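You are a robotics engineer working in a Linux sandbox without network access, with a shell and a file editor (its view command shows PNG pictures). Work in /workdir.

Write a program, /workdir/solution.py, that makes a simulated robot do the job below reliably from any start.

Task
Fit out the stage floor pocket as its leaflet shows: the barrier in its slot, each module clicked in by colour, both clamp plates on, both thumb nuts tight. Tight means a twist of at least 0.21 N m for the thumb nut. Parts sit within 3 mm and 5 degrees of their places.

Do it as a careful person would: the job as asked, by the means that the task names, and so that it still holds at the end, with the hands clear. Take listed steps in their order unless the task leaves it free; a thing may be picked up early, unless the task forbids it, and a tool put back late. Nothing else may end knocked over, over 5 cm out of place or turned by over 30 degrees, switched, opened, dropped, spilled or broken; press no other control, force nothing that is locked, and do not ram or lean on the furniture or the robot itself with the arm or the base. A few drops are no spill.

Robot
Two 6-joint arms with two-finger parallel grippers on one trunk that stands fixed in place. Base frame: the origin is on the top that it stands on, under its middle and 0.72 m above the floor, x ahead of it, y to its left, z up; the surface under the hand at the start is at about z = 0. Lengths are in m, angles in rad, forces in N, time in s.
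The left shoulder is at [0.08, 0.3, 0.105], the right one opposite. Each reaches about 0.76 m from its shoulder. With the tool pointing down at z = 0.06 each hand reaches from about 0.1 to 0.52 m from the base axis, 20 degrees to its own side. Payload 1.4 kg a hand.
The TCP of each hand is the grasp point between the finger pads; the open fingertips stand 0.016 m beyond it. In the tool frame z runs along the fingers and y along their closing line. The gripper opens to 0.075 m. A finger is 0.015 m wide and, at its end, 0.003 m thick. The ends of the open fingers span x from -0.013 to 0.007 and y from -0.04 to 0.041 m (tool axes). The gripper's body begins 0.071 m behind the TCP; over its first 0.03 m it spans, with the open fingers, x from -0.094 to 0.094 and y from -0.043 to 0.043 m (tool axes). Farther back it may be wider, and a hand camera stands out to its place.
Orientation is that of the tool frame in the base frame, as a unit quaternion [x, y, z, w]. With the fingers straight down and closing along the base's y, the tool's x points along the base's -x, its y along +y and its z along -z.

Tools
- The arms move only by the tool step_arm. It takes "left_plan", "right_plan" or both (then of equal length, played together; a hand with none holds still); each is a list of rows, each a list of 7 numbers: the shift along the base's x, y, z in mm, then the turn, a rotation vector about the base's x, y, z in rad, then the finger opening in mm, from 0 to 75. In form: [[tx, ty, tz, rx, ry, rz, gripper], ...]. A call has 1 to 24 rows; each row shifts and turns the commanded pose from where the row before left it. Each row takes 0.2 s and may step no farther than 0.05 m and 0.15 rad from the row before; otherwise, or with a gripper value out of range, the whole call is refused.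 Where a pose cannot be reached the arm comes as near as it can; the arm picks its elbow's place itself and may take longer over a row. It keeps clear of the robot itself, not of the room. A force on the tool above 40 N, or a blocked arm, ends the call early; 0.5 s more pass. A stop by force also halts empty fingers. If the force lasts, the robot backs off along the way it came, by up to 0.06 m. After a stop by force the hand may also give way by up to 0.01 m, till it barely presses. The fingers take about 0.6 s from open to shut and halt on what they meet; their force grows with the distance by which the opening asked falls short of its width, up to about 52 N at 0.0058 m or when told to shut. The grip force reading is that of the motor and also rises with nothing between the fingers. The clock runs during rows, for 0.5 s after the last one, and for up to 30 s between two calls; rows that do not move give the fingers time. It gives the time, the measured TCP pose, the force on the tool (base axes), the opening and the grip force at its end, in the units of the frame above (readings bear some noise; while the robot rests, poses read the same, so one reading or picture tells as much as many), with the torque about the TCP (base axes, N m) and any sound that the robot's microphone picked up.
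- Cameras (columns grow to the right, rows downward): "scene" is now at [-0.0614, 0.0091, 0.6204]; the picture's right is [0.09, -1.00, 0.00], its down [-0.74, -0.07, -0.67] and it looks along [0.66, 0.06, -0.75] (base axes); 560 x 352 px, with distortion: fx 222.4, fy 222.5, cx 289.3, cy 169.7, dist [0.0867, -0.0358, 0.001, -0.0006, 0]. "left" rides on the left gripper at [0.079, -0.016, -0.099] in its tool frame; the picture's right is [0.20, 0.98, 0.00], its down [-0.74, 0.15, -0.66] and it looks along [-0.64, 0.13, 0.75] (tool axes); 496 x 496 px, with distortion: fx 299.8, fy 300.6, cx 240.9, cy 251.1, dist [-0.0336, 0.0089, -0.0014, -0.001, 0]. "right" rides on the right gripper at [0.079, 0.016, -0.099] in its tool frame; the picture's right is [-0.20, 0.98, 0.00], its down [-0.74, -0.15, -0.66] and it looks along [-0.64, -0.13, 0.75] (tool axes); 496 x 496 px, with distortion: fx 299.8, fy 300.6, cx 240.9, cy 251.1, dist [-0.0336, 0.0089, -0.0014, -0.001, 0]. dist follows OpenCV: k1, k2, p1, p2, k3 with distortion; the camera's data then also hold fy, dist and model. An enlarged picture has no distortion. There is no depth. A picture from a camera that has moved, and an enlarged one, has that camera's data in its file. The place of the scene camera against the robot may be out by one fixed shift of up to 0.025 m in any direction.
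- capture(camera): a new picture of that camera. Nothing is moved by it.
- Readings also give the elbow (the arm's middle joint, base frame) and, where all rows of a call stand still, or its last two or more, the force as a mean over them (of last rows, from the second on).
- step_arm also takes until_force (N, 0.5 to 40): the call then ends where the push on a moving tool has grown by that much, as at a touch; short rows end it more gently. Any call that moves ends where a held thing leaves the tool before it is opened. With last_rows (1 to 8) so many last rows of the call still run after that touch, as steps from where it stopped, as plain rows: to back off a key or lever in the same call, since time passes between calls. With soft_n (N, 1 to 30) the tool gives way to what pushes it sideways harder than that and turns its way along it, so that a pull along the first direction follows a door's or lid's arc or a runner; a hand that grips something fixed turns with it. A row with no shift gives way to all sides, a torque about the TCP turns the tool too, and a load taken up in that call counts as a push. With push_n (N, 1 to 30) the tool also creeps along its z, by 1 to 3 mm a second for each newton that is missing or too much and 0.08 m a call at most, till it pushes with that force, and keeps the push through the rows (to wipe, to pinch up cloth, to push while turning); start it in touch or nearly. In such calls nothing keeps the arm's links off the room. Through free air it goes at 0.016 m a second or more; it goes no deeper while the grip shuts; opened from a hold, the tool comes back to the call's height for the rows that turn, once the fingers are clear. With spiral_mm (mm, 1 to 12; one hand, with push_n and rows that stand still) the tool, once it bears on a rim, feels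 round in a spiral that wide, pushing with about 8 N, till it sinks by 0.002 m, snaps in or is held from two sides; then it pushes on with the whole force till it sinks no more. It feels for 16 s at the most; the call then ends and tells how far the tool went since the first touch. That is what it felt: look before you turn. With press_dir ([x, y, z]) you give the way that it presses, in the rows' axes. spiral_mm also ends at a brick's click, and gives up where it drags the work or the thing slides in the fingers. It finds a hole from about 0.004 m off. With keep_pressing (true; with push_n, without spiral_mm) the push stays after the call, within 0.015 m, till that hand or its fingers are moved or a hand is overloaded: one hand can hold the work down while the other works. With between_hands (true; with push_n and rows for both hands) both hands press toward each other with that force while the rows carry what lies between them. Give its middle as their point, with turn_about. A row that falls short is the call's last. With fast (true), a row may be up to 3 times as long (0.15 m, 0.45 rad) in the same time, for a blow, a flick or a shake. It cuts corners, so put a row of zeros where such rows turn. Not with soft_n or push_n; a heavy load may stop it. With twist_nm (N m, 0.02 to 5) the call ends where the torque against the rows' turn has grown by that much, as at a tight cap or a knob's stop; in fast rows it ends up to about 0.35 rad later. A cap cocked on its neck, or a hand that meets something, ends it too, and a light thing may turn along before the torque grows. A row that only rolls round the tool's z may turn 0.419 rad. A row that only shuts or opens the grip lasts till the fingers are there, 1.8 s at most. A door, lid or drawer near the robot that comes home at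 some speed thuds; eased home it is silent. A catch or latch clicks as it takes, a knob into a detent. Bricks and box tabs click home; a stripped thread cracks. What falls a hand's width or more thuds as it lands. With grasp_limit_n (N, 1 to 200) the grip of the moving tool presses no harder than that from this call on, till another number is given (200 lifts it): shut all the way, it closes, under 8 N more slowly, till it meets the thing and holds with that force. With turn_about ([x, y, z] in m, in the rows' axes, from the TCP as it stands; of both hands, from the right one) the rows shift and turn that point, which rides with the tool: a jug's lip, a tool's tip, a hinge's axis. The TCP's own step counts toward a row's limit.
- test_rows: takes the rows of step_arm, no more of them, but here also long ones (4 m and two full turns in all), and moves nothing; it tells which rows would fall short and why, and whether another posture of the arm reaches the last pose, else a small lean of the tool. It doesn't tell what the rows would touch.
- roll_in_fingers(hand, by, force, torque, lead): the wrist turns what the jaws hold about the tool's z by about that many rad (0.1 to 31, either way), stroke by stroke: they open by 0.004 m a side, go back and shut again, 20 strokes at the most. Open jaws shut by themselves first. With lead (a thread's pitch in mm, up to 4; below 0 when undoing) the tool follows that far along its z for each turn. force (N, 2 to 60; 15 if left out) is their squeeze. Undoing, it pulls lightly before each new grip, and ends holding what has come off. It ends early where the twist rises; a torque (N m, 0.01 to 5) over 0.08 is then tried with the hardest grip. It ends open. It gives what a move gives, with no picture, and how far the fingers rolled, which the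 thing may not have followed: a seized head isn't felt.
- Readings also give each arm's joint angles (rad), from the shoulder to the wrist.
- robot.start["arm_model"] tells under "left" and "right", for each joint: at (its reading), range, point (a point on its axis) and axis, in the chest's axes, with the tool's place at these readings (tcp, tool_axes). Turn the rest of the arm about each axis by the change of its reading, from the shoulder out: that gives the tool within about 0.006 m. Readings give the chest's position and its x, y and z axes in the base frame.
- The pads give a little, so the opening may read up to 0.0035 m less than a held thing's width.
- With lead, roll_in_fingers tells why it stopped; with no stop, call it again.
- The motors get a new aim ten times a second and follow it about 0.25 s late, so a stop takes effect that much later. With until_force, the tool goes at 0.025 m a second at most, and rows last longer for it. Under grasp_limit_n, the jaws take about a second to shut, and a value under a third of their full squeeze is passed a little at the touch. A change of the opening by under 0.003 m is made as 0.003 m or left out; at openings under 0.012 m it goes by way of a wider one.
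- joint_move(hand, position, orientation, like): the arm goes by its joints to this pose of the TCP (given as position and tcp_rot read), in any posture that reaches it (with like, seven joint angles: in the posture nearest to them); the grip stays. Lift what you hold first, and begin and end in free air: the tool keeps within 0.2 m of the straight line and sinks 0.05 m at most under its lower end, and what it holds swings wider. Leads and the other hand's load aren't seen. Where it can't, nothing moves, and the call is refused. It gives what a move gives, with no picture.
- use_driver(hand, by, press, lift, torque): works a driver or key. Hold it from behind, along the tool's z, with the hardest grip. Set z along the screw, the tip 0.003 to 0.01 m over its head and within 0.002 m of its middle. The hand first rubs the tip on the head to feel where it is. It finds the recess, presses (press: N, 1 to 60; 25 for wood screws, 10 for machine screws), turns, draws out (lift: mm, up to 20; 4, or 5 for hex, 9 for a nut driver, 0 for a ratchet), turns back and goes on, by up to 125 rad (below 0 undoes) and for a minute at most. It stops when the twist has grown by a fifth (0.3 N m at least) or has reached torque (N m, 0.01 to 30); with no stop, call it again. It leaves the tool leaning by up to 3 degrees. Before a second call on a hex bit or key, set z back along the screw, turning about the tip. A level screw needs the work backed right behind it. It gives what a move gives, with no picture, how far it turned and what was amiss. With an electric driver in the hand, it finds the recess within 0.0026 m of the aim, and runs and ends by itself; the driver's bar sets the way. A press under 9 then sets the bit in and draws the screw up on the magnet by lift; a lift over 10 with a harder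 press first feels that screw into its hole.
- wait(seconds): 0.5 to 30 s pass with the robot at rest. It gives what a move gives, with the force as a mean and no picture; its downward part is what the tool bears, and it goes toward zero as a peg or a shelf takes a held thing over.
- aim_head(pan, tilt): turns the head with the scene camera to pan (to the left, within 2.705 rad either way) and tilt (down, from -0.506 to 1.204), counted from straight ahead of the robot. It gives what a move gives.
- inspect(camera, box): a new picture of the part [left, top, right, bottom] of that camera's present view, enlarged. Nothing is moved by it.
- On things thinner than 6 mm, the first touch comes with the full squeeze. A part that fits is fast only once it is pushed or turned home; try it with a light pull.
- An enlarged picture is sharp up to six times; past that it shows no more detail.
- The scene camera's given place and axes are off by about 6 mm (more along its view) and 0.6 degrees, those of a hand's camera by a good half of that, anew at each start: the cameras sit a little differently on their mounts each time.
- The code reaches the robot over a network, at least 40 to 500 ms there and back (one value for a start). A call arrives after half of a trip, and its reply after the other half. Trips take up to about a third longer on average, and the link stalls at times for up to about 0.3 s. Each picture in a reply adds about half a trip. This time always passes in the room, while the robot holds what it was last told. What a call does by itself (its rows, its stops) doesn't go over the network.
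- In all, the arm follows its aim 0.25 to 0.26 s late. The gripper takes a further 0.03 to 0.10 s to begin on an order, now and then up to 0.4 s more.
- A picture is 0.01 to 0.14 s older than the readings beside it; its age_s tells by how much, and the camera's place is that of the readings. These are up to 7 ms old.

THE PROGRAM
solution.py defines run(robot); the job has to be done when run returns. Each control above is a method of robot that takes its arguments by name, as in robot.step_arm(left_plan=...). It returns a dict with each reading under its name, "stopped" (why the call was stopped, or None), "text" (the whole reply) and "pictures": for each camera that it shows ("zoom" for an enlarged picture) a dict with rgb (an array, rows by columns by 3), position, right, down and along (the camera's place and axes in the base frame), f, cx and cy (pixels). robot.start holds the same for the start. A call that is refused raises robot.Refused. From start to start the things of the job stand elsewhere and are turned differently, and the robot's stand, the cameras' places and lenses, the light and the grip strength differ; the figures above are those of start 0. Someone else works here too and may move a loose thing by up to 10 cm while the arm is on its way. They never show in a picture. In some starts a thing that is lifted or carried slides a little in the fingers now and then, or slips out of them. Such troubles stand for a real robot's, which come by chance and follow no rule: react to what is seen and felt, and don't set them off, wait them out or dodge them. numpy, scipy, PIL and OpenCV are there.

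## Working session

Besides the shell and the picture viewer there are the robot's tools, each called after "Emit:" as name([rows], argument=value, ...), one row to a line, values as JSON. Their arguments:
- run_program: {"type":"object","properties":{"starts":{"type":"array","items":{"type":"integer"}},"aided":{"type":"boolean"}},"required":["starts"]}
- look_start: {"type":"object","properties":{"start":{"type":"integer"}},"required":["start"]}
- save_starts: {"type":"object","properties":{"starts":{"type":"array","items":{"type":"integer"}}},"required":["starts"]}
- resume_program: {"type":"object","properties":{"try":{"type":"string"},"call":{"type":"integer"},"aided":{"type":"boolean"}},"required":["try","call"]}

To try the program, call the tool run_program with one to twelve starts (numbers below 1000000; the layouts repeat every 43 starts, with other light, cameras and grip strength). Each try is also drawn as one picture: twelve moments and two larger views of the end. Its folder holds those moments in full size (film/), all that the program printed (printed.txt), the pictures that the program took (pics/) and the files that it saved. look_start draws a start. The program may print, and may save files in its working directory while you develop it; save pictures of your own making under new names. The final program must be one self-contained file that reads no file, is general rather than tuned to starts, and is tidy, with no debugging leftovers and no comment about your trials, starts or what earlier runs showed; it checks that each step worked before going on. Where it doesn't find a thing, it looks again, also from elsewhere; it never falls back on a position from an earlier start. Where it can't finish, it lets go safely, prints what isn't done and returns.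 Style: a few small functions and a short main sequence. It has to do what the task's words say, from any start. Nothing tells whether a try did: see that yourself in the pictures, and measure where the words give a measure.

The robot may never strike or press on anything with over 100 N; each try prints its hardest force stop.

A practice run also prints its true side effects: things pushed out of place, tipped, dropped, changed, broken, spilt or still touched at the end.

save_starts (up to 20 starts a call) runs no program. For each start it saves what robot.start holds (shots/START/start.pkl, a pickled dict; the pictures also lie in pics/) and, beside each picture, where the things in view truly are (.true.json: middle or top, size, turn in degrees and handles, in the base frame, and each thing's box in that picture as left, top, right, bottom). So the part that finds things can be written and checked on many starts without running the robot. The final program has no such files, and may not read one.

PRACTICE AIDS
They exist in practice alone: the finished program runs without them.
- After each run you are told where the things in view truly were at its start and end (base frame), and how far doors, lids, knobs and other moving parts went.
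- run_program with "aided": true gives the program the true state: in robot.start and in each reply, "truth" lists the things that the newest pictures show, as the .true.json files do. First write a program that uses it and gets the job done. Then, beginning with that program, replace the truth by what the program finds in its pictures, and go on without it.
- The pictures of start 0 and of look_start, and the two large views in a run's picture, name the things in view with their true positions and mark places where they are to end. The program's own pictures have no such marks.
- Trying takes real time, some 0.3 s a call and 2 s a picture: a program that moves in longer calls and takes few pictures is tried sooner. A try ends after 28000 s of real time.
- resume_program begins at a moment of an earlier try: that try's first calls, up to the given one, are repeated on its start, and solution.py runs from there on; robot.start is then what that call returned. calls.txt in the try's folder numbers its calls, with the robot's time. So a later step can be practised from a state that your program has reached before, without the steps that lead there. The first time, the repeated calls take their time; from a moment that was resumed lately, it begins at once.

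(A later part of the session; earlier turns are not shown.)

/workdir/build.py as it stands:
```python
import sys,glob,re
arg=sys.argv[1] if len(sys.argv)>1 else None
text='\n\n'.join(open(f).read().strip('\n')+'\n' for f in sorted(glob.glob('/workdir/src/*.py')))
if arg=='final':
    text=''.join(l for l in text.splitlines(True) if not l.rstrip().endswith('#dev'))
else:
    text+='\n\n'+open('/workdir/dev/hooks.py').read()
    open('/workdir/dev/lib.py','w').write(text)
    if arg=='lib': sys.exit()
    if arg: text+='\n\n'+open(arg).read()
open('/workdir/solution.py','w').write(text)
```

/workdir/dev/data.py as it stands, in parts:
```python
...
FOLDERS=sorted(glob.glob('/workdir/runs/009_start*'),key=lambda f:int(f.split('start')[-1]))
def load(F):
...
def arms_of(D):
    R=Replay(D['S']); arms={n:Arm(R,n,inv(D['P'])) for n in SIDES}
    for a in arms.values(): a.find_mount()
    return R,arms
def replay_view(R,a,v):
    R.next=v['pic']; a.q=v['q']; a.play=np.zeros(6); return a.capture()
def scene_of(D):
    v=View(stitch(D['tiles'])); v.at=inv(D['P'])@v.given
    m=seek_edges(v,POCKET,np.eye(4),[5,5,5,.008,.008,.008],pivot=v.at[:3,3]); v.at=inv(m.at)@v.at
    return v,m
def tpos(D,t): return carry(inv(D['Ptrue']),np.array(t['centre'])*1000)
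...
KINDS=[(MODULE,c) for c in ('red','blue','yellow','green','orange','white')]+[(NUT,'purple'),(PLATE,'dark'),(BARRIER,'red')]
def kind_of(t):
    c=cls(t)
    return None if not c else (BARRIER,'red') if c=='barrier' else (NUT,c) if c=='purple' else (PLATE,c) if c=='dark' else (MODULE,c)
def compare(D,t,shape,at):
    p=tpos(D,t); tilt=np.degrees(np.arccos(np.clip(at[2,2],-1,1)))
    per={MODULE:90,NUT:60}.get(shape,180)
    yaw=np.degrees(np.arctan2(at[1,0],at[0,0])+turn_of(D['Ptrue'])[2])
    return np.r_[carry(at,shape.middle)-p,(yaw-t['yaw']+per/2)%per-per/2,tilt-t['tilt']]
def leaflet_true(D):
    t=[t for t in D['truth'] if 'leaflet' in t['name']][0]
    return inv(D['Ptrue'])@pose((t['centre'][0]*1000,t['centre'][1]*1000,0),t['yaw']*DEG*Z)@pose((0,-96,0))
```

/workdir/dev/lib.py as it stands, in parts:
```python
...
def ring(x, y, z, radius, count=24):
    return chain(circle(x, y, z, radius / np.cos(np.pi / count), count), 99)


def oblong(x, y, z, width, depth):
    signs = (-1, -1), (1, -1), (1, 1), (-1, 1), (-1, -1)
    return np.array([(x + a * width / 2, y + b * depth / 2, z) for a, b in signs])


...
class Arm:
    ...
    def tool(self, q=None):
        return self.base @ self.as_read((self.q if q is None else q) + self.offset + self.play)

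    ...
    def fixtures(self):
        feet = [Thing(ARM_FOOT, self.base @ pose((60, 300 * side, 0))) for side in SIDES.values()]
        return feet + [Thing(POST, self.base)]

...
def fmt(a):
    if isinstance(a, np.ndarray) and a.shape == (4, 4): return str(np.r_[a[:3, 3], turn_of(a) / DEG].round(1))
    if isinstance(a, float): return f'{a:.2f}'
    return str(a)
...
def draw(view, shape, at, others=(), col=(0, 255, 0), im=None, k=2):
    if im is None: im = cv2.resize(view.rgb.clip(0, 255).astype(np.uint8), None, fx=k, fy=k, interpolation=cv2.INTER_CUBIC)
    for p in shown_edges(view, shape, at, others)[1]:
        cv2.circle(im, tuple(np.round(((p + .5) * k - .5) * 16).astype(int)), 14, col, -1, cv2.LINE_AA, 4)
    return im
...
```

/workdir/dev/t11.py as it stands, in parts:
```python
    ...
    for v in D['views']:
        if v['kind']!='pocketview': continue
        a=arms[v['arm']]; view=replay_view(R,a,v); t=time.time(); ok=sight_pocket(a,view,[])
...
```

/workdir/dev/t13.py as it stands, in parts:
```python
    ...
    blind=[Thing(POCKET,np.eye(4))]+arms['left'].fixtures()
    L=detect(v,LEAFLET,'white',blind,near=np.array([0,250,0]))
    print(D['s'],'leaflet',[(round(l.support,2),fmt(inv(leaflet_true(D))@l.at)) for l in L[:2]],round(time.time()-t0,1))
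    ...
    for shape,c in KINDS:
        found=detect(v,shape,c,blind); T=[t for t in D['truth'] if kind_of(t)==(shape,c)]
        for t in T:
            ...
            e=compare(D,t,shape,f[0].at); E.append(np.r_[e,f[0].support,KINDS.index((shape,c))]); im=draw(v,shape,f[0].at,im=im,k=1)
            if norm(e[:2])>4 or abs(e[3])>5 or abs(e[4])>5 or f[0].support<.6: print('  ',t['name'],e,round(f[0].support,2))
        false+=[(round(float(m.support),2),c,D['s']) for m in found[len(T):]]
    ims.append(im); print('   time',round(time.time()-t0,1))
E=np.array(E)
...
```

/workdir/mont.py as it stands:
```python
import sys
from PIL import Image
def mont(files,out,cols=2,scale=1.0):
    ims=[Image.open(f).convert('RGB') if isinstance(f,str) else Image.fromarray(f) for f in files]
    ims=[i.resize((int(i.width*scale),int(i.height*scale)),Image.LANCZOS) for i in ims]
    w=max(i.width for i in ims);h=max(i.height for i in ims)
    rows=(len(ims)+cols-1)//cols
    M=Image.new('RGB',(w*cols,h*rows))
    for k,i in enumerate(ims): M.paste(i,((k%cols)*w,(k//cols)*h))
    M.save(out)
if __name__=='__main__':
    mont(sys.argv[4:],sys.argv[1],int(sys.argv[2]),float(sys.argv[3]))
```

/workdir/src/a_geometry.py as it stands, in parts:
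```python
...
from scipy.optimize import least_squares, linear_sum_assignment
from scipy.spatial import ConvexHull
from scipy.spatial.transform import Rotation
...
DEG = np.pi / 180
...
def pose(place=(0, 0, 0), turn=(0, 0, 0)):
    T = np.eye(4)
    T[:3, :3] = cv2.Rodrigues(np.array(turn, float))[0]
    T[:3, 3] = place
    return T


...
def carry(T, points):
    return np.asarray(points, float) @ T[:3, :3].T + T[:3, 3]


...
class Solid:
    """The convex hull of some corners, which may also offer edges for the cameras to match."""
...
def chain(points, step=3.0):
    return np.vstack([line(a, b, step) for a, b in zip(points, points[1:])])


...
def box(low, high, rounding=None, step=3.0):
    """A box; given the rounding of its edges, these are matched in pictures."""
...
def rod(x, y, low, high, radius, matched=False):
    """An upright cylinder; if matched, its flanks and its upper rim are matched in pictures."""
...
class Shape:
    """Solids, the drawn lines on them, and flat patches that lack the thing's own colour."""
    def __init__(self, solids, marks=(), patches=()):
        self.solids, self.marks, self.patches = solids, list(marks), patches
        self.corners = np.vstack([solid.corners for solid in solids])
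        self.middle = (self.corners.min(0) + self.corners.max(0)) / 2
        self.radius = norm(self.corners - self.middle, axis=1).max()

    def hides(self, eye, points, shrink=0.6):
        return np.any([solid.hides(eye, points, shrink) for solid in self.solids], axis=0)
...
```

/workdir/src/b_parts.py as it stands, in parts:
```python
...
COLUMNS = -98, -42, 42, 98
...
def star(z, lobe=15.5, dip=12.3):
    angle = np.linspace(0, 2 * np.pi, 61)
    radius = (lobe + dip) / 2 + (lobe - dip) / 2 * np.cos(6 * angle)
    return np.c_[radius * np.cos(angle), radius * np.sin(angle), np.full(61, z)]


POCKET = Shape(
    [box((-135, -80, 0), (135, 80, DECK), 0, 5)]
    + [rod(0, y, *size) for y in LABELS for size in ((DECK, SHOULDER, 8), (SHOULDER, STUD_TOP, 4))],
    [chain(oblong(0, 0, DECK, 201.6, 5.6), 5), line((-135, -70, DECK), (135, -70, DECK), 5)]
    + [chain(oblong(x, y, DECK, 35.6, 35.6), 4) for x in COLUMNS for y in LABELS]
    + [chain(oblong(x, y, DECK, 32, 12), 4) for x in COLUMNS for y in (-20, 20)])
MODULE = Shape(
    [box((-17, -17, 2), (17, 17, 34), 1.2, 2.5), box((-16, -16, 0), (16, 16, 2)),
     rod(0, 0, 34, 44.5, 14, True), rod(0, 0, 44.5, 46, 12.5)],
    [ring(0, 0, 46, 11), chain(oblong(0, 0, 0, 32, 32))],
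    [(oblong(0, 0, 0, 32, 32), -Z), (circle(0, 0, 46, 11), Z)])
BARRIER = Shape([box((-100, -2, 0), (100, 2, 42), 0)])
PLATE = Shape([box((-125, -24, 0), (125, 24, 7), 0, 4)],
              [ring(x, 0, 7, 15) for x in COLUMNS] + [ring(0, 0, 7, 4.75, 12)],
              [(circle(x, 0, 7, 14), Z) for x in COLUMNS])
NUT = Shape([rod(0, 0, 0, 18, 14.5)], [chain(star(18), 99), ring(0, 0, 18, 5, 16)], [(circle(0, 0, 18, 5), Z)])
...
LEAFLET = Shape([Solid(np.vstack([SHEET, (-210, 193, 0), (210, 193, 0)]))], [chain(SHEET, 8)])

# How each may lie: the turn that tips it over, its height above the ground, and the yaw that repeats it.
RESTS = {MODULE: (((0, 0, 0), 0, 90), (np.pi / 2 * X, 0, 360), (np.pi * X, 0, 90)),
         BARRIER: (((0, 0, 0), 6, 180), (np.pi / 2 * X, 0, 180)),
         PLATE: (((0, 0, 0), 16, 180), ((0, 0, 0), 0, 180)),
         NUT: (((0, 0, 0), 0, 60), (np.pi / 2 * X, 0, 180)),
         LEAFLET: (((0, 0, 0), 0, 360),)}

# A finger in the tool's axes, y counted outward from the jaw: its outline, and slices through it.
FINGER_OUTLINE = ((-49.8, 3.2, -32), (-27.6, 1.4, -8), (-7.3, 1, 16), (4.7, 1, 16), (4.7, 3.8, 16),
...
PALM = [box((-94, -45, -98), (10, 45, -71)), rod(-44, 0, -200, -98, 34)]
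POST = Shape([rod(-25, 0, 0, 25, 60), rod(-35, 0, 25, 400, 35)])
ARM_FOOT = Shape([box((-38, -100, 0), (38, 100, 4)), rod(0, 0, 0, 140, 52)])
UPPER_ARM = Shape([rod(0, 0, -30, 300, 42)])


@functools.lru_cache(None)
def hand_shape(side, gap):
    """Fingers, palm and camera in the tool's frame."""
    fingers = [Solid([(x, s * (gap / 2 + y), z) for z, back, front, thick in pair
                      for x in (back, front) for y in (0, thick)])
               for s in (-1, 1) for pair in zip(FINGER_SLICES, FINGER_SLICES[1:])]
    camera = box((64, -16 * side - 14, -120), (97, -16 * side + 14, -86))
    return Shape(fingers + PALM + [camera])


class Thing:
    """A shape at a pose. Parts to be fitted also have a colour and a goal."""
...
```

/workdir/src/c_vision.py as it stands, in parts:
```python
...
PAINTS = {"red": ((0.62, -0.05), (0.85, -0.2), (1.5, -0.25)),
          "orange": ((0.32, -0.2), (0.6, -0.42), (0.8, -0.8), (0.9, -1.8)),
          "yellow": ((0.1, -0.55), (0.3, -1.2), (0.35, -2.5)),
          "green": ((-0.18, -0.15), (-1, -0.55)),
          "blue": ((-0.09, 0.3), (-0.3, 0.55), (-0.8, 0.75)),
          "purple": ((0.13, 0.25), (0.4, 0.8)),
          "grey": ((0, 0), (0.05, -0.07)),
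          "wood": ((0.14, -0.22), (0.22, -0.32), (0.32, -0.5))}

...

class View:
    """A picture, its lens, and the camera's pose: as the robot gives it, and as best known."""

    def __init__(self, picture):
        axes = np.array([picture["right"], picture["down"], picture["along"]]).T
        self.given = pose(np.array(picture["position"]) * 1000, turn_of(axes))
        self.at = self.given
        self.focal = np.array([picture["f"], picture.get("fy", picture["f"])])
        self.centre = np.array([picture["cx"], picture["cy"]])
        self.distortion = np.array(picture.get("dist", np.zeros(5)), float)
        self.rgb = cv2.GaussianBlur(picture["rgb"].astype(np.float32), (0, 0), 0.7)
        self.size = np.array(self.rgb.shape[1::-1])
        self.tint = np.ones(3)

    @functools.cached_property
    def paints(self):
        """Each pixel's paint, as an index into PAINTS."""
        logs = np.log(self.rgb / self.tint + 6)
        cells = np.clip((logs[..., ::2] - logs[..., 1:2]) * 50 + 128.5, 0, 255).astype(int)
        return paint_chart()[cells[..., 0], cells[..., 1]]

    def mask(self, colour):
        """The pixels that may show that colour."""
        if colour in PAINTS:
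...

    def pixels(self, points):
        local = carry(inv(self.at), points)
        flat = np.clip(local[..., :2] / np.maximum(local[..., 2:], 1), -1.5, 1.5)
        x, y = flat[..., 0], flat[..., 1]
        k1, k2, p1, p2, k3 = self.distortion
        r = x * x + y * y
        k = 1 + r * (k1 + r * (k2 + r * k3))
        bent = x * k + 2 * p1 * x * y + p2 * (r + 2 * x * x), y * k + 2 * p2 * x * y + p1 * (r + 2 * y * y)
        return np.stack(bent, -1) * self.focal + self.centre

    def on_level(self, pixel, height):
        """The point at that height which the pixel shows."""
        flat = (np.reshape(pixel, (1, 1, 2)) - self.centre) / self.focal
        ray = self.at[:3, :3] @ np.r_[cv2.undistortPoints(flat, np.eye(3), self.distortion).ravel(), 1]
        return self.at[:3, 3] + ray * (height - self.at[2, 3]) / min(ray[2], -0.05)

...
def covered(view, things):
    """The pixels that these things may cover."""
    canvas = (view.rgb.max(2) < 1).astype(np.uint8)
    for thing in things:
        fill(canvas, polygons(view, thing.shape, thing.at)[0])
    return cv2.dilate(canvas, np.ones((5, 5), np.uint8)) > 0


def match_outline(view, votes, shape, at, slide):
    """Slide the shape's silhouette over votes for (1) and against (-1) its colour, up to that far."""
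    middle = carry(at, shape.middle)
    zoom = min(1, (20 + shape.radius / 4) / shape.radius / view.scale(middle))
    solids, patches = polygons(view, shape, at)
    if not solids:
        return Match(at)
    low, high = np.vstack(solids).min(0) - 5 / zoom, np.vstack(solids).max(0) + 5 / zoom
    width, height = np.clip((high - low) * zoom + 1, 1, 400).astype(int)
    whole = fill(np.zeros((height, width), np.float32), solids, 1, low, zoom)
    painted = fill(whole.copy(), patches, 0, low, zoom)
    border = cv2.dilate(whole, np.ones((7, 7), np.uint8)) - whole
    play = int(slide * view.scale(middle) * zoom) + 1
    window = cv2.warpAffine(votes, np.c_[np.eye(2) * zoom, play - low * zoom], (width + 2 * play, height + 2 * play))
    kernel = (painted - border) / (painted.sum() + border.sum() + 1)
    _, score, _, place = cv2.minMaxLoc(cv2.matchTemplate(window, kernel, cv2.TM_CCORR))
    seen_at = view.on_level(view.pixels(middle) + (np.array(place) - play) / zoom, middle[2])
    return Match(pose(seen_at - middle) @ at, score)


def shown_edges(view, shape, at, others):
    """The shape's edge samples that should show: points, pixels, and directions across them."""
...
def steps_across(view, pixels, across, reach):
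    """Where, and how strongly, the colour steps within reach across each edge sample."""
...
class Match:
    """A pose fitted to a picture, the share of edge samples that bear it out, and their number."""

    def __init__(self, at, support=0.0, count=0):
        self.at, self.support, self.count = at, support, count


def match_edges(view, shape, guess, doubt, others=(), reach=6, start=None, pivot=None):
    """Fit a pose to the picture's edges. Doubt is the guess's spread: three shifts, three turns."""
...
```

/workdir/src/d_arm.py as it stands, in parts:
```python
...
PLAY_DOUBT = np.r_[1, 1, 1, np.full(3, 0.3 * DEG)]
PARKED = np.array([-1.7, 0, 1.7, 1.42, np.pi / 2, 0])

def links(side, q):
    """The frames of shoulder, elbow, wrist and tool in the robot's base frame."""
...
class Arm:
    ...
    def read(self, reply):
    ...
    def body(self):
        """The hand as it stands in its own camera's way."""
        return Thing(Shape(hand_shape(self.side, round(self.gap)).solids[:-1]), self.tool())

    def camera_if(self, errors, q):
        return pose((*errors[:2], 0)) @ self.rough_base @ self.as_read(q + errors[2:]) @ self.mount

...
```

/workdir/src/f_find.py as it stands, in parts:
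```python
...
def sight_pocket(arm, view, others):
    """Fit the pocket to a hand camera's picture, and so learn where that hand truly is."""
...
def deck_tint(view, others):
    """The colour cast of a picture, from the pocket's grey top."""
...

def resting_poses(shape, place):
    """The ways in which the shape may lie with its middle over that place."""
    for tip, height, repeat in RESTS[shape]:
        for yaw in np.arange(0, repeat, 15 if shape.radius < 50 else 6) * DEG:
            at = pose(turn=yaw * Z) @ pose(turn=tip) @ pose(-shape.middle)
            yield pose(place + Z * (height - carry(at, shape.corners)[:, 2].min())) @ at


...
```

View /workdir/pics/m.png

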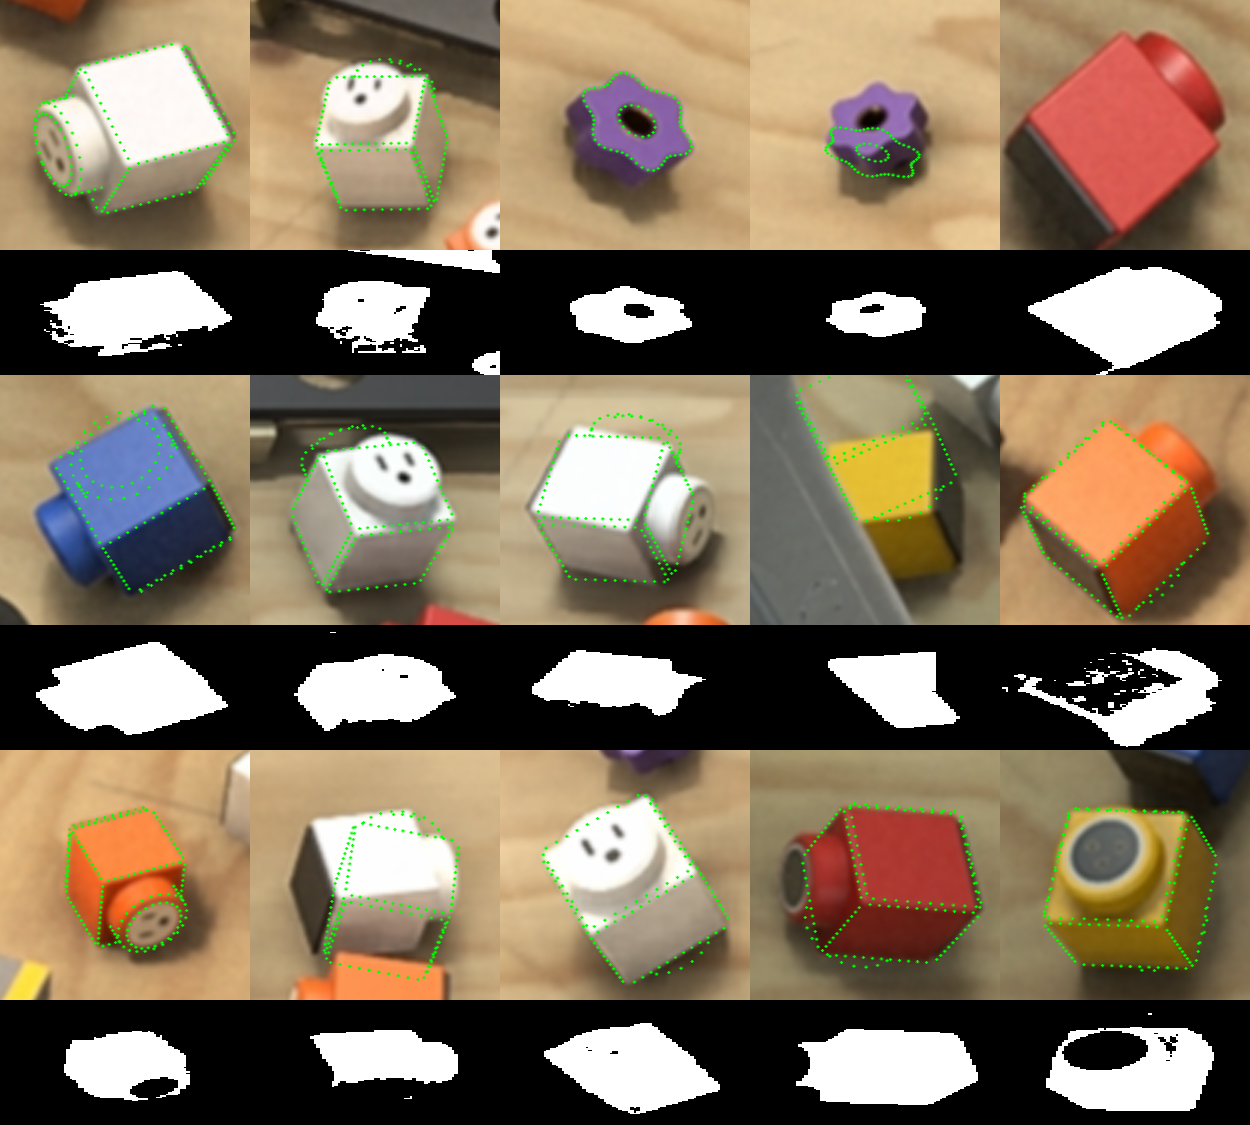

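```bash
cd /workdir && python3 - <<'E'
p='/workdir/src/c_vision.py'; s=open(p).read()
s=s.replace('''"grey": ((0, 0), (0.05, -0.07)),
          "wood": ((0.14, -0.22), (0.22, -0.32), (0.32, -0.5))}''','''"grey": ((0, 0), (0.07, -0.1)),
          "wood": ((0.14, -0.23), (0.23, -0.35))}''')
a=s.index('@functools.lru_cache(None)\ndef paint_chart'); b=s.index('class View:')
s=s[:a]+'''@functools.lru_cache(None)
def paint_chart(paint):
    """Over that plane: from 1 where this paint is clearly the nearest, to -1 where another is."""
    cells = (np.stack(np.mgrid[:256, :256], -1) - 128) / 50
    tracks = {name: chain(np.c_[track, np.zeros(len(track))], 0.03)[:, :2] for name, track in PAINTS.items()}
    apart = {name: KDTree(track).query(cells)[0] for name, track in tracks.items()}
    own = apart.pop(paint)
    return np.clip((np.min(list(apart.values()), axis=0) - own) / 0.08, -1, 1).astype(np.float32)


'''+s[b:]
a=s.index('    @functools.cached_property\n    def paints'); b=s.index('    def pixels(')
s=s[:a]+'''    def votes(self, colour):
        """For each pixel: from 1 if it shows that colour, to -1 if it does not."""
        if colour in PAINTS:
            logs = np.log(self.rgb / self.tint + 6)
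            cells = np.clip((logs[..., ::2] - logs[..., 1:2]) * 50 + 128.5, 0, 255).astype(int)
            return paint_chart(colour)[cells[..., 0], cells[..., 1]]
        light = self.rgb.mean(2)
        light = light / np.median(np.r_[light[self.votes("wood") > 0], 130])
        return np.minimum(self.votes("grey"), 5 * (light - 0.6 if colour == "white" else 0.95 - light)).clip(-1, 1)

'''+s[b:]
s=s.replace('''    kernel = (painted - border) / (painted.sum() + border.sum() + 1)
''','''    kernel = (painted - 0.5 * border) / (shape.area * (view.scale(middle) * zoom) ** 2)
''')
s=s.replace('''    """A pose fitted to a picture, the share of edge samples that bear it out, and their number."""
''','''    """A pose fitted to a picture, how well the picture bears it out, and on how many edge samples."""
''')
open(p,'w').write(s)
p='/workdir/src/a_geometry.py'; s=open(p).read()
s=s.replace("import ConvexHull","import ConvexHull, KDTree")
s=s.replace('''        self.radius = norm(self.corners - self.middle, axis=1).max()
''','''        self.radius = norm(self.corners - self.middle, axis=1).max()
        self.area = ConvexHull(self.corners).area / 4
''')
open(p,'w').write(s)
p='/workdir/src/b_parts.py'; s=open(p).read()
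s=s.replace("rod(-35, 0, 25, 400, 35)","rod(-35, 0, 25, 300, 28)")
s=s.replace("UPPER_ARM = Shape([rod(0, 0, -30, 300, 42)])","UPPER_ARM = Shape([rod(0, 0, -30, 300, 42)])\nFOREARM = Shape([box((-40, -40, 20), (280, 40, 100))])")
a=s.index('# How each may lie'); b=s.index('# A finger in')
s=s[:a]+'''# How each may lie: the turn that tips it over, its height above the ground, and the yaw that repeats it.
RESTS = {MODULE: [(0, 0, 90), (90, 0, 360)], BARRIER: [(0, 6, 180)], PLATE: [(0, 16, 180)], NUT: [(0, 0, 60)]}
FALLS = {MODULE: [(0, 0, 90), (90, 0, 360), (180, 0, 90)], BARRIER: [(0, 6, 180), (90, 0, 180)],
         PLATE: [(0, 16, 180), (0, 0, 180)], NUT: [(0, 0, 60), (90, 0, 180)]}

'''+s[b:]
open(p,'w').write(s)
p='/workdir/src/d_arm.py'; s=open(p).read()
s=s.replace("PARKED = np.array([-1.7, 0, 1.7, 1.42, np.pi / 2, 0])","PARKED = np.array([-1.95, 0.15, 1.55, 1.42, np.pi / 2, 0])")
s=s.replace('''    def camera_if(''','''    def limbs(self):
        shoulder, elbow = links(self.side, self.q + self.offset)[:2]
        return [Thing(UPPER_ARM, self.base @ shoulder), Thing(FOREARM, self.base @ elbow), self.body()]

    def camera_if(''')
open(p,'w').write(s)
p='/workdir/src/f_find.py'; s=open(p).read()
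a=s.index('def resting_poses')
s=s[:a]+'''def resting_poses(shape, rests, place):
    """The ways in which the shape may lie with its middle over that place."""
    for tip, height, repeat in rests:
        for yaw in np.arange(0, repeat, 15 if shape.radius < 50 else 6) * DEG:
            at = pose(turn=yaw * Z) @ pose(turn=tip * DEG * X) @ pose(-shape.middle)
            yield pose(place + Z * (height - carry(at, shape.corners)[:, 2].min())) @ at


def colour_votes(view, colour, blind):
    return np.where(covered(view, blind), 0, view.votes(colour)).astype(np.float32)


def detect(view, shape, colour, blind, rests, ground=0, near=None):
    """Things of that shape and colour that lie on the ground in this picture, the best first."""
    votes = colour_votes(view, colour, blind)
    mask = cv2.morphologyEx((votes > 0).astype(np.uint8), cv2.MORPH_OPEN, np.ones((2, 2)))
    _, _, stats, centres = cv2.connectedComponentsWithStats(mask)
    found = []
    for (*_, width, height, area), centre in zip(stats[1:], centres[1:]):
        place = view.on_level(centre, ground + 15) - 15 * Z
        scale = view.scale(place)
        slide = min(max(width, height) / scale / 2, 150)
        away = norm(place[:2]) - 520 if near is None else norm(place[:2] - near[:2])
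        if area > 0.12 * shape.area * scale ** 2 and away < 130 + slide:
            tries = [match_outline(view, votes, shape, at, slide) for at in resting_poses(shape, rests, place)]
            tries = sorted(tries, key=lambda m: -m.support)[:24 if shape is MODULE else 4]
            found += [refine(view, votes, shape, m.at, blind) for m in tries if m.support > 0.15]
    best = []
    for match in sorted(found, key=lambda m: -m.support):
        if all(norm(carry(match.at, shape.middle) - carry(m.at, shape.middle)) > shape.radius for m in best):
            best.append(match)
    return best


def refine(view, votes, shape, at, others):
    """Fit a lying thing by its edges; the support sums up what edges and colour say for it."""
    doubt = 4, 4, 1, 0.4 * DEG, 0.4 * DEG, min(4 / shape.radius, 10 * DEG)
    at = match_outline(view, votes, shape, at, 12).at
    fit = match_edges(view, shape, at, doubt, others, int(np.clip(5 * view.scale(at[:3, 3]), 4, 9)))
    usual = len(shape.edges(np.array([300, 400, 900])))
    edges = (2 * fit.support - 1) * fit.count / usual
    return Match(fit.at, (edges + match_outline(view, votes, shape, fit.at, 0).support) / 2, fit.count)


def find_leaflet(view, blind):
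    """The leaflet's pose, from where its white sheet meets the table behind the pocket."""
    votes = colour_votes(view, "white", blind)
    tries = [match_outline(view, votes, LEAFLET_FOOT, pose((0, 165, 0), yaw * DEG * Z), 220)
             for yaw in range(-30, 31, 3)]
    tries = [match_outline(view, votes, LEAFLET_FOOT, m.at, 40) for m in tries]
    return max(tries, key=lambda m: m.support)
'''
open(p,'w').write(s)
p='/workdir/src/b_parts.py'; s=open(p).read()
a=s.index('SHEET ='); b=s.index('# How each may lie')
s=s[:a]+'''LEAFLET = Shape([Solid([(x, y, z) for x in (-210, 210) for y, z in ((0, 0), (140, 265), (193, 0))])])
LEAFLET_FOOT = Shape([Solid([(x, y, z) for x in (-210, 210) for y, z in ((0, 0), (20, 38), (21, 38))])])

'''+s[b:]
open(p,'w').write(s)
p='/workdir/dev/t13.py'; s=open(p).read()
s=s.replace("    L=detect(v,LEAFLET,'white',blind,near=np.array([0,250,0]))","""    for a in arms.values(): a.q=np.array([-1.7, 0, 1.7, 1.42, np.pi / 2, 0]); blind+=a.limbs()
    L=[find_leaflet(v,blind)]""").replace("detect(v,shape,c,blind)","detect(v,shape,c,blind,RESTS[shape])").replace("norm(e[:2])>4","norm(e[:2])>6").replace("f[0].support<.6","f[0].support<.45").replace("; print('   time',round(time.time()-t0,1))","")
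open(p,'w').write(s)
E
python3 build.py lib; time python3 dev/t13.py | sed 's/  */ /g;s/np.float[0-9]*//g'
```

```text
Traceback (most recent call last):
  File "/workdir/dev/t13.py", line 9, in <module>
    L=[find_leaflet(v,blind)]
       ~~~~~~~~~~~~^^^^^^^^^
  File "/workdir/dev/lib.py", line 839, in find_leaflet
    tries = [match_outline(view, votes, LEAFLET_FOOT, pose((0, 165, 0), yaw * DEG * Z), 220)
             ~~~~~~~~~~~~~^^^^^^^^^^^^^^^^^^^^^^^^^^^^^^^^^^^^^^^^^^^^^^^^^^^^^^^^^^^^^^^^^^
  File "/workdir/dev/lib.py", line 382, in match_outline
    _, score, _, place = cv2.minMaxLoc(cv2.matchTemplate(window, kernel, cv2.TM_CCORR))
                                       ~~~~~~~~~~~~~~~~~^^^^^^^^^^^^^^^^^^^^^^^^^^^^^^
cv2.error: OpenCV(4.12.0) /io/opencv/modules/imgproc/src/templmatch.cpp:1168: error: (-215:Assertion failed) (depth == CV_8U || depth == CV_32F) && type == _templ.type() && _img.dims() <= 2 in function 'matchTemplate'


real	0m1.766s
user	0m1.761s
sys	0m0.201s
```

```bash
cd /workdir && sed -i 's/kernel = (painted - 0.5 \* border) \/ (shape.area/kernel = (painted - 0.5 * border) \/ float(shape.area/' src/c_vision.py && python3 build.py lib; time python3 dev/t13.py | sed 's/  */ /g;s/np.float[0-9]*//g'
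```

```text
0 leaflet [(1.87, '[ 1.7 -1. 0. 0. 0. 0. ]')] 0.3
2 leaflet [(1.86, '[-1.3 2.8 0. 0. 0. 0. ]')] 0.1
3 leaflet [(1.85, '[0.9 0.1 0. 0. 0. 1. ]')] 0.1
5 leaflet [(1.8, '[-0.2 2.4 0. 0. 0. -1. ]')] 0.1
7 leaflet [(1.91, '[-1.1 1.5 0. 0. 0. -1. ]')] 0.1
 MISSED yellow audio module []
9 leaflet [(1.75, '[ 27.9 196.7 0. 0. 0. -5. ]')] 0.1
 white power module [-5.6 -2.14 0.12 2.42 0.16] 0.84
11 leaflet [(1.88, '[-1.3 0.9 0. 0. 0. 0. ]')] 0.1
12 leaflet [(1.87, '[-1. 0.4 0. 0. 0. 0. ]')] 0.1
 white power module [ 2.56 -3. -5.89 0.18 90.03] 0.62
14 leaflet [(1.9, '[-0.6 3.4 0. 0. 0. -1. ]')] 0.1
15 leaflet [(1.86, '[ 0.5 3.3 0. 0. 0. -1. ]')] 0.1
red [1.24 0.67 0.27 1.02 0.25 0.09] 0.83 0.63
blue [1.41 0.6 0.14 0.62 0.14 0.06] 0.77 0.7
yellow [0.91 0.63 0.21 1. 0.17 0.07] 0.84 0.75
green [0.88 0.5 0.14 0.41 0.16 0.05] 0.86 0.75
orange [1.46 0.58 0.21 0.75 0.19 0.06] 0.85 0.72
white [ 2.21 0.6 1.27 1.35 19.6 0.08] 0.73 0.62
purple [2.41 0.51 0.05 0.57 0.02 0.03] 0.95 0.83
dark [1.4 0.33 0.26 0.3 0.1 0.06] 1.07 0.91
red [1.77 0.41 0.61 0.26 0.1 0.06] 0.71 0.54
[(0.46, 'dark', 7), (0.33, 'white', 12), (0.28, 'white', 5), (0.26, 'white', 0), (0.26, 'dark', 2), (0.24, 'dark', 9), (0.23, 'white', 11), (0.21, 'red', 15), (0.21, 'dark', 0), (0.2, 'dark', 0)]
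real	1m10.975s
user	1m9.841s
sys	0m1.234s
```

```bash
cd /workdir && python3 - <<'E'
p='/workdir/src/f_find.py'; s=open(p).read()
s=s.replace("LEAFLET_FOOT","LEAFLET")
open(p,'w').write(s)
p='/workdir/src/b_parts.py'; s=open(p).read()
s=''.join(l for l in s.splitlines(True) if not l.startswith('LEAFLET_FOOT'))
open(p,'w').write(s)
E
cat > dev/t14.py <<'E'
import sys;sys.path[:0]=['/workdir/dev','/workdir']
from data import *
from mont import mont
E=[];ims=[];false=[];keep=[]
for F in FOLDERS:
    D=load(F); R,arms=arms_of(D); v,m=scene_of(D); v.tint=deck_tint(v,[]); t0=time.time()
    blind=[Thing(POCKET,np.eye(4))]+arms['left'].fixtures()
    L=find_leaflet(v,blind); print(D['s'],'leaflet',round(L.support,2),fmt(inv(leaflet_true(D))@L.at))
    blind.append(Thing(LEAFLET,leaflet_true(D))); G={}
    for h in D['views']:
        a=arms[h['arm']]; view=replay_view(R,a,h)
        if h['kind']=='pocketview':
            sight_pocket(a,view,[]); G[a.name]=deck_tint(view,[a.body()]); continue
        view.tint=G[a.name]; t=h['t']; shape,c=kind_of(t)
        found=detect(view,shape,c,blind+[a.body()],RESTS[shape],near=tpos(D,t))
        f=[m for m in found[:1] if norm(compare(D,t,shape,m.at)[:2])<20]
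        if not f: print('  MISSED',t['name'],[round(m.support,2) for m in found]); ims.append(draw(view,shape,found[0].at,k=1) if found else h['pic']['rgb']); continue
        e=compare(D,t,shape,f[0].at); E.append(np.r_[e,f[0].support,KINDS.index((shape,c))]); keep.append((KINDS.index((shape,c)),view,f[0].at,a.tool(),a.side))
        if norm(e[:2])>5 or abs(e[3])>3 or abs(e[4])>5 or f[0].support<.45: print('  ',t['name'],e,round(f[0].support,2)); ims.append(draw(view,shape,f[0].at,k=1))
        false+=[(round(float(m.support),2),c,D['s']) for m in found[1:]]
E=np.array(E)
for k in range(len(KINDS)): e=E[E[:,-1]==k]; print(KINDS[k][1],len(e),e[:,:3].mean(0),e[:,:6].std(0),e[:,5].mean().round(2),e[:,5].min().round(2))
print(sorted(false)[::-1][:10])
if ims: mont(ims[:12],'/workdir/pics/m.png',4,.8)
for k in keep: k[1].rgb=k[1].rgb.astype(np.float16)
pickle.dump(keep,open('/tmp/keep.pkl','wb'))
E
python3 build.py lib; time python3 dev/t14.py | sed 's/  */ /g;s/np.float[0-9]*//g'
```

```text
0 leaflet 0.19 [1.4 1.9 0. 0. 0. 0. ]
 clamp plate [ 6.21 -10.28 -5.12 -0.61 0.52] 0.97
 green audio module [-1.59 -5.64 -0.48 -0.07 -0.16] 0.8
 white power module [ 1.18 -5.67 -0.49 -0.55 0.26] 0.81
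 orange power module [ 1.11 -6.96 -0.83 -0.03 0.41] 0.7
 thumb nut [ 4.69 -9.37 -0.61 1.39 0.13] 0.93
2 leaflet 0.23 [ 1.8 1.2 -0. 0. 0. 0. ]
 red barrier [ 2.55 0.92 -1.79 1.25 0.94] 0.37
 white power module [ 1.73 -3.38 -6.16 0.17 89.92] 0.45
3 leaflet 0.22 [ 2.2 1.3 -0. 0. 0. 1. ]
 clamp plate [-5.34 -0.45 -4.48 -0.04 0.92] 1.1
 yellow audio module [-4.23 -3.47 0.14 0.27 0.52] 0.75
 thumb nut [-4.58 -2.22 -0.1 0.42 0.06] 0.81
 red barrier [19.01 -1.11 0.24 -0.3 0.8 ] 0.33
 MISSED clamp plate [(0.6), (0.06)]
 green audio module [5.55 0.6 0.94 0.4 0.22] 0.8
 white power module [-1.89 -1.1 -7.08 0.35 89.95] 0.42
5 leaflet 0.29 [-0. 0.9 0. 0. 0. -1. ]
 red barrier [-17.49 -2.07 0.39 -0.81 0.85] 0.4
 red audio module [ 3.65 -3.52 -2.18 -0.39 0.13] 0.68
 white power module [-0.77 -2.66 -5.76 -0.43 89.98] 0.43
 thumb nut [ 3.82 -3.32 -0.36 -0.2 0.04] 0.81
7 leaflet 0.37 [-2.5 -1.8 0. 0. 0. -1. ]
 red barrier [ 7.99 0.17 -0. 0.22 0.31] 0.69
 clamp plate [-5.8 -9.35 -4. 1.32 0.4 ] 0.61
9 leaflet 0.78 [2.5 2.1 0. 0. 0. 1. ]
 blue audio module [-3.51 -4.35 -0.6 -0.5 0.09] 0.75
11 leaflet 0.29 [1.2 0.6 0. 0. 0. 0. ]
 yellow audio module [-1.57 -5.34 -0.04 1.54 0.08] 0.69
 white power module [-3.36 -6.02 -0.63 -0.69 -0.09] 0.69
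 thumb nut [-6.22 -5.05 -0.72 0.3 0.07] 0.81
 red barrier [-3.8 -1.19 1.07 -1.81 0.72] 0.44
 red audio module [ 2.13 -4.69 -1.99 0.55 0.04] 0.76
 white power module [ 1.55 -5.1 -0.56 -1.52 -0. ] 0.69
 thumb nut [ 4.93 -4.25 -0.58 0.56 0.15] 0.75
12 leaflet 0.3 [ 2.2 2.3 -0. 0. 0. 0. ]
 red barrier [-11.14 1.58 0.24 -0.63 0.54] 0.24
 clamp plate [ 1.39 7.32 -4.23 0.39 0.77] 0.98
14 leaflet 0.24 [-0.2 0.4 -0. 0. 0. -1. ]
 white power module [ 0.6 -4.79 -6.53 0.16 89.92] 0.5
 thumb nut [-5.45 -9.4 -0.85 -1.12 0.17] 0.89
 clamp plate [-0.37 6.19 -6.36 0.32 1. ] 1.05
 white power module [ 4.63 2.38 -1.06 -0.56 0.49] 0.59
15 leaflet 0.24 [ 1.5 2.9 0. 0. 0. -1. ]
 white power module [-3.45 -4.16 -1.07 -1.29 0.09] 0.49
 thumb nut [-7.15 -3.59 -0.41 -1.34 0.08] 0.9
 red audio module [ 6.87 0.16 -1.25 0.1 -0.12] 0.78
red 7 [ 2.6 -1.11 -1.45] [2.43 2.37 0.66 0.76 0.21 0.06] 0.74 0.66
blue 7 [-0.27 -1.8 -1.46] [2.32 1.85 0.79 0.57 0.24 0.05] 0.71 0.64
yellow 6 [-0.67 -2.45 -0.72] [1.94 2.52 1.16 0.49 0.26 0.08] 0.74 0.62
green 9 [ 1.44 -1.54 -1.06] [2.22 1.86 1.08 0.48 0.17 0.06] 0.73 0.65
orange 19 [ 0.47 -2.02 -1.27] [1.73 1.69 1.2 0.6 0.19 0.09] 0.77 0.58
white 19 [ 0.51 -2.46 -2.03] [ 2.62 2.32 2.31 0.59 36.62 0.11] 0.63 0.42
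purple 17 [-0.04 -2.38 -0.61] [3.89 3.6 0.65 0.78 0.05 0.06] 0.88 0.75
dark 18 [-0.15 -0.69 -4.81] [3.25 4.24 2.29 0.47 0.29 0.16] 1.04 0.61
red 9 [-0.08 -0.94 -0.46] [9.93 1.56 1.51 0.81 0.23 0.17] 0.49 0.24
[(0.16, 'white', 3), (0.13, 'red', 7), (0.1, 'white', 5), (0.07, 'white', 3), (0.07, 'white', 2), (0.05, 'white', 14), (0.05, 'white', 2), (0.01, 'red', 12), (0.0, 'white', 5), (-0.02, 'white', 14)]
real	1m16.583s
user	1m14.198s
sys	0m2.563s
```

```bash
cd /workdir
python3 - <<'E'
import sys;sys.path[:0]=['/workdir/dev','/workdir']
from data import *
from mont import mont
K=pickle.load(open('/tmp/keep.pkl','rb')); ims=[]; P=[]
for k,view,at,tool,side in K:
    view.rgb=view.rgb.astype(np.float32); shape=KINDS[k][0]
    x,y=(view.pixels(carry(at,shape.middle))*3).astype(int)
    if k==5 and len(ims)<12 and (abs(at[2,3]-17)>5 or carry(at,shape.middle)[2]>0) : ims.append(draw(view,shape,at,k=3)[max(y-150,0):y+150,max(x-150,0):x+150])
    if k==7 and len(P)<2: P.append(draw(view,shape,at,k=3)[max(y-200,0):y+200])
mont(ims,'/workdir/pics/m.png',6,.85); mont(P,'/workdir/pics/c.png',1,1)
E
```

```text
(no output)
```

View /workdir/pics/m.png

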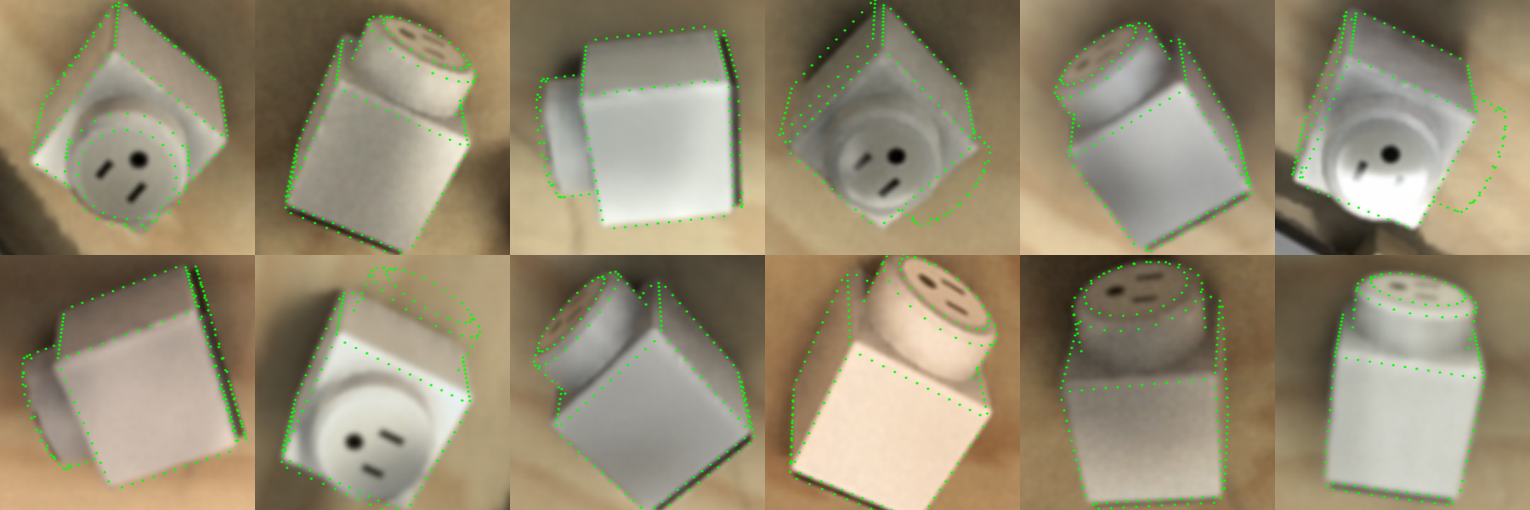

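View /workdir/pics/c.png

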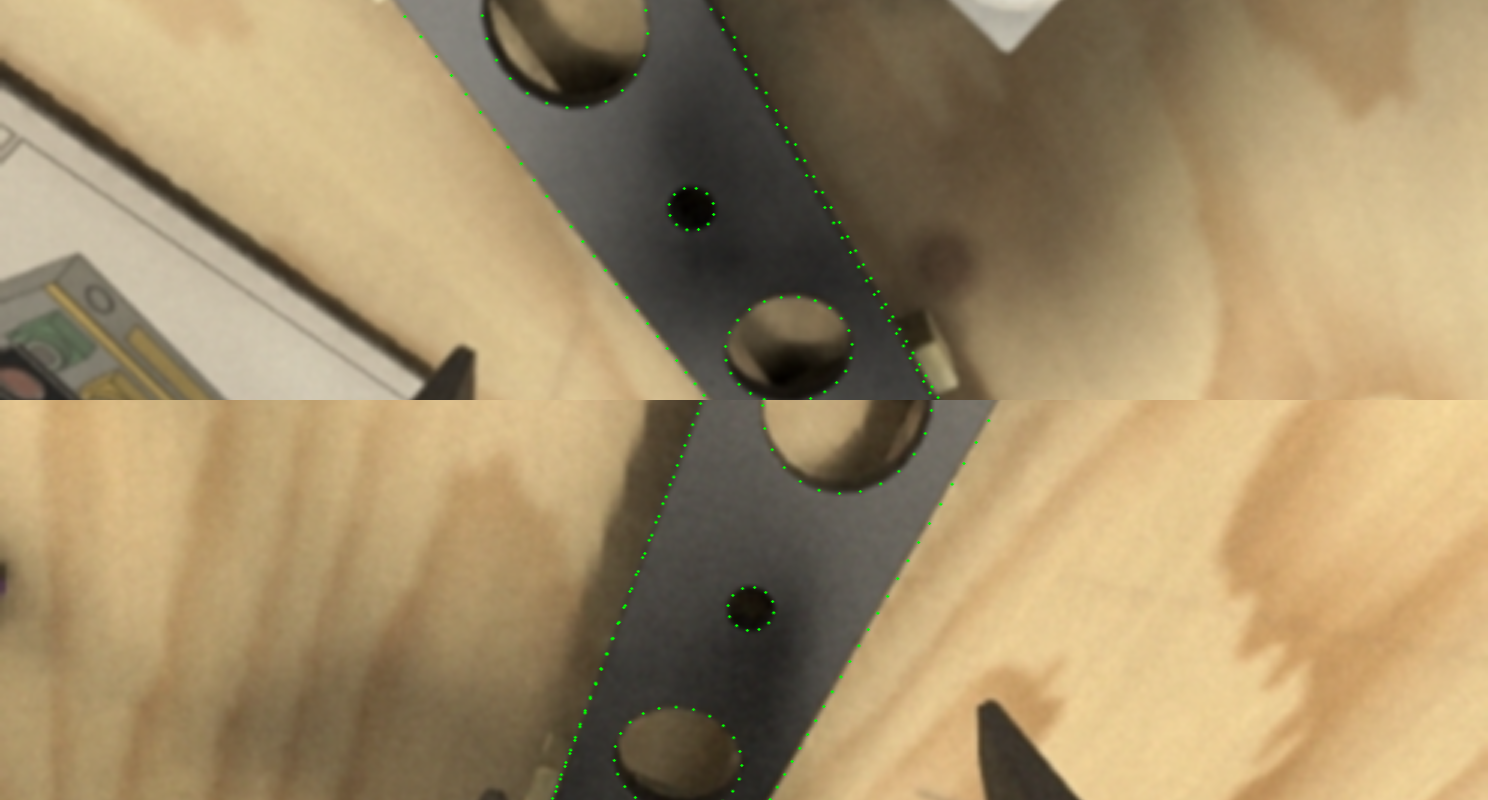

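```bash
cd /workdir && cat > dev/t15.py <<'E'
import sys;sys.path[:0]=['/workdir/dev','/workdir']
from data import *
K=pickle.load(open('/tmp/keep.pkl','rb'))
for k in K: k[1].rgb=k[1].rgb.astype(np.float32)
def module(h,foot,fh,top,rnd,br,bt,disc):
    return Shape([box((-h,-h,fh),(h,h,top),rnd,1.5),box((-foot,-foot,0),(foot,foot,fh)),rod(0,0,top,bt,br,True),rod(0,0,bt,46,br-(46-bt))],[ring(0,0,46,disc),chain(oblong(0,0,0,2*foot,2*foot))])
def plate(L,w,hole,c): return Shape([box((-L,-w,0),(L,w,7),0,4)],[ring(x,0,7,hole) for x in COLUMNS]+[ring(0,0,7,c,12)])
def nut(lobe,dip,r): return Shape([rod(0,0,0,18,12)],[chain(star(18,lobe,dip),99),ring(0,0,18,r,16)])
def score(shape,sel):
    S=[];Zs=[]
    for k,view,at,tool,side in K:
        if k not in sel: continue
        m=match_edges(view,shape,at,[2,2,3,.01,.01,.03],reach=3)
        p,px,ac=shown_edges(view,shape,m.at,[]); pl,st=steps_across(view,px,ac,2)
        S.append((np.minimum(st*3,1)*np.exp(-.5*(pl/.5)**2)).max(1).mean()); Zs.append(m.at[2,3]-at[2,3])
    return np.mean(S),np.mean(Zs)
for f,p,sel,fixed in ((module,[17,16,2,34,1.2,14,44.5,11],range(5),[0]),(plate,[125,24,15,4.75],[7],[]),(nut,[15.5,12.3,5],[6],[0])):
    p=np.array(p,float); best=score(f(*p),sel); print(best)
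    for step in (.5,.25):
        for i in range(len(p)):
            if i in fixed: continue
            for s in (1,-1):
                while True:
                    q=p.copy(); q[i]+=s*step
                    try: sc=score(f(*q),sel)
                    except Exception: break
                    if sc[0]>best[0]: best,p=sc,q
                    else: break
    print(p,best)
E
time python3 dev/t15.py | sed 's/np.float[0-9]*//g'
```

```text
((0.603889815808833), (-0.7250215746205829))
[17.   15.25  1.75 35.75  2.45 13.75 44.   10.5 ] ((0.7720918037289329), (-0.1473861660187681))
((0.8005585302664725), (-0.3270990919969652))
[125.    24.    15.     4.75] ((0.8005585302664725), (-0.3270990919969652))
((0.747400035206266), (-1.112783776178093))
[15.5  12.3   5.25] ((0.7597328796731782), (-1.1391159719591661))
real	0m14.481s
user	0m14.364s
sys	0m0.292s
```

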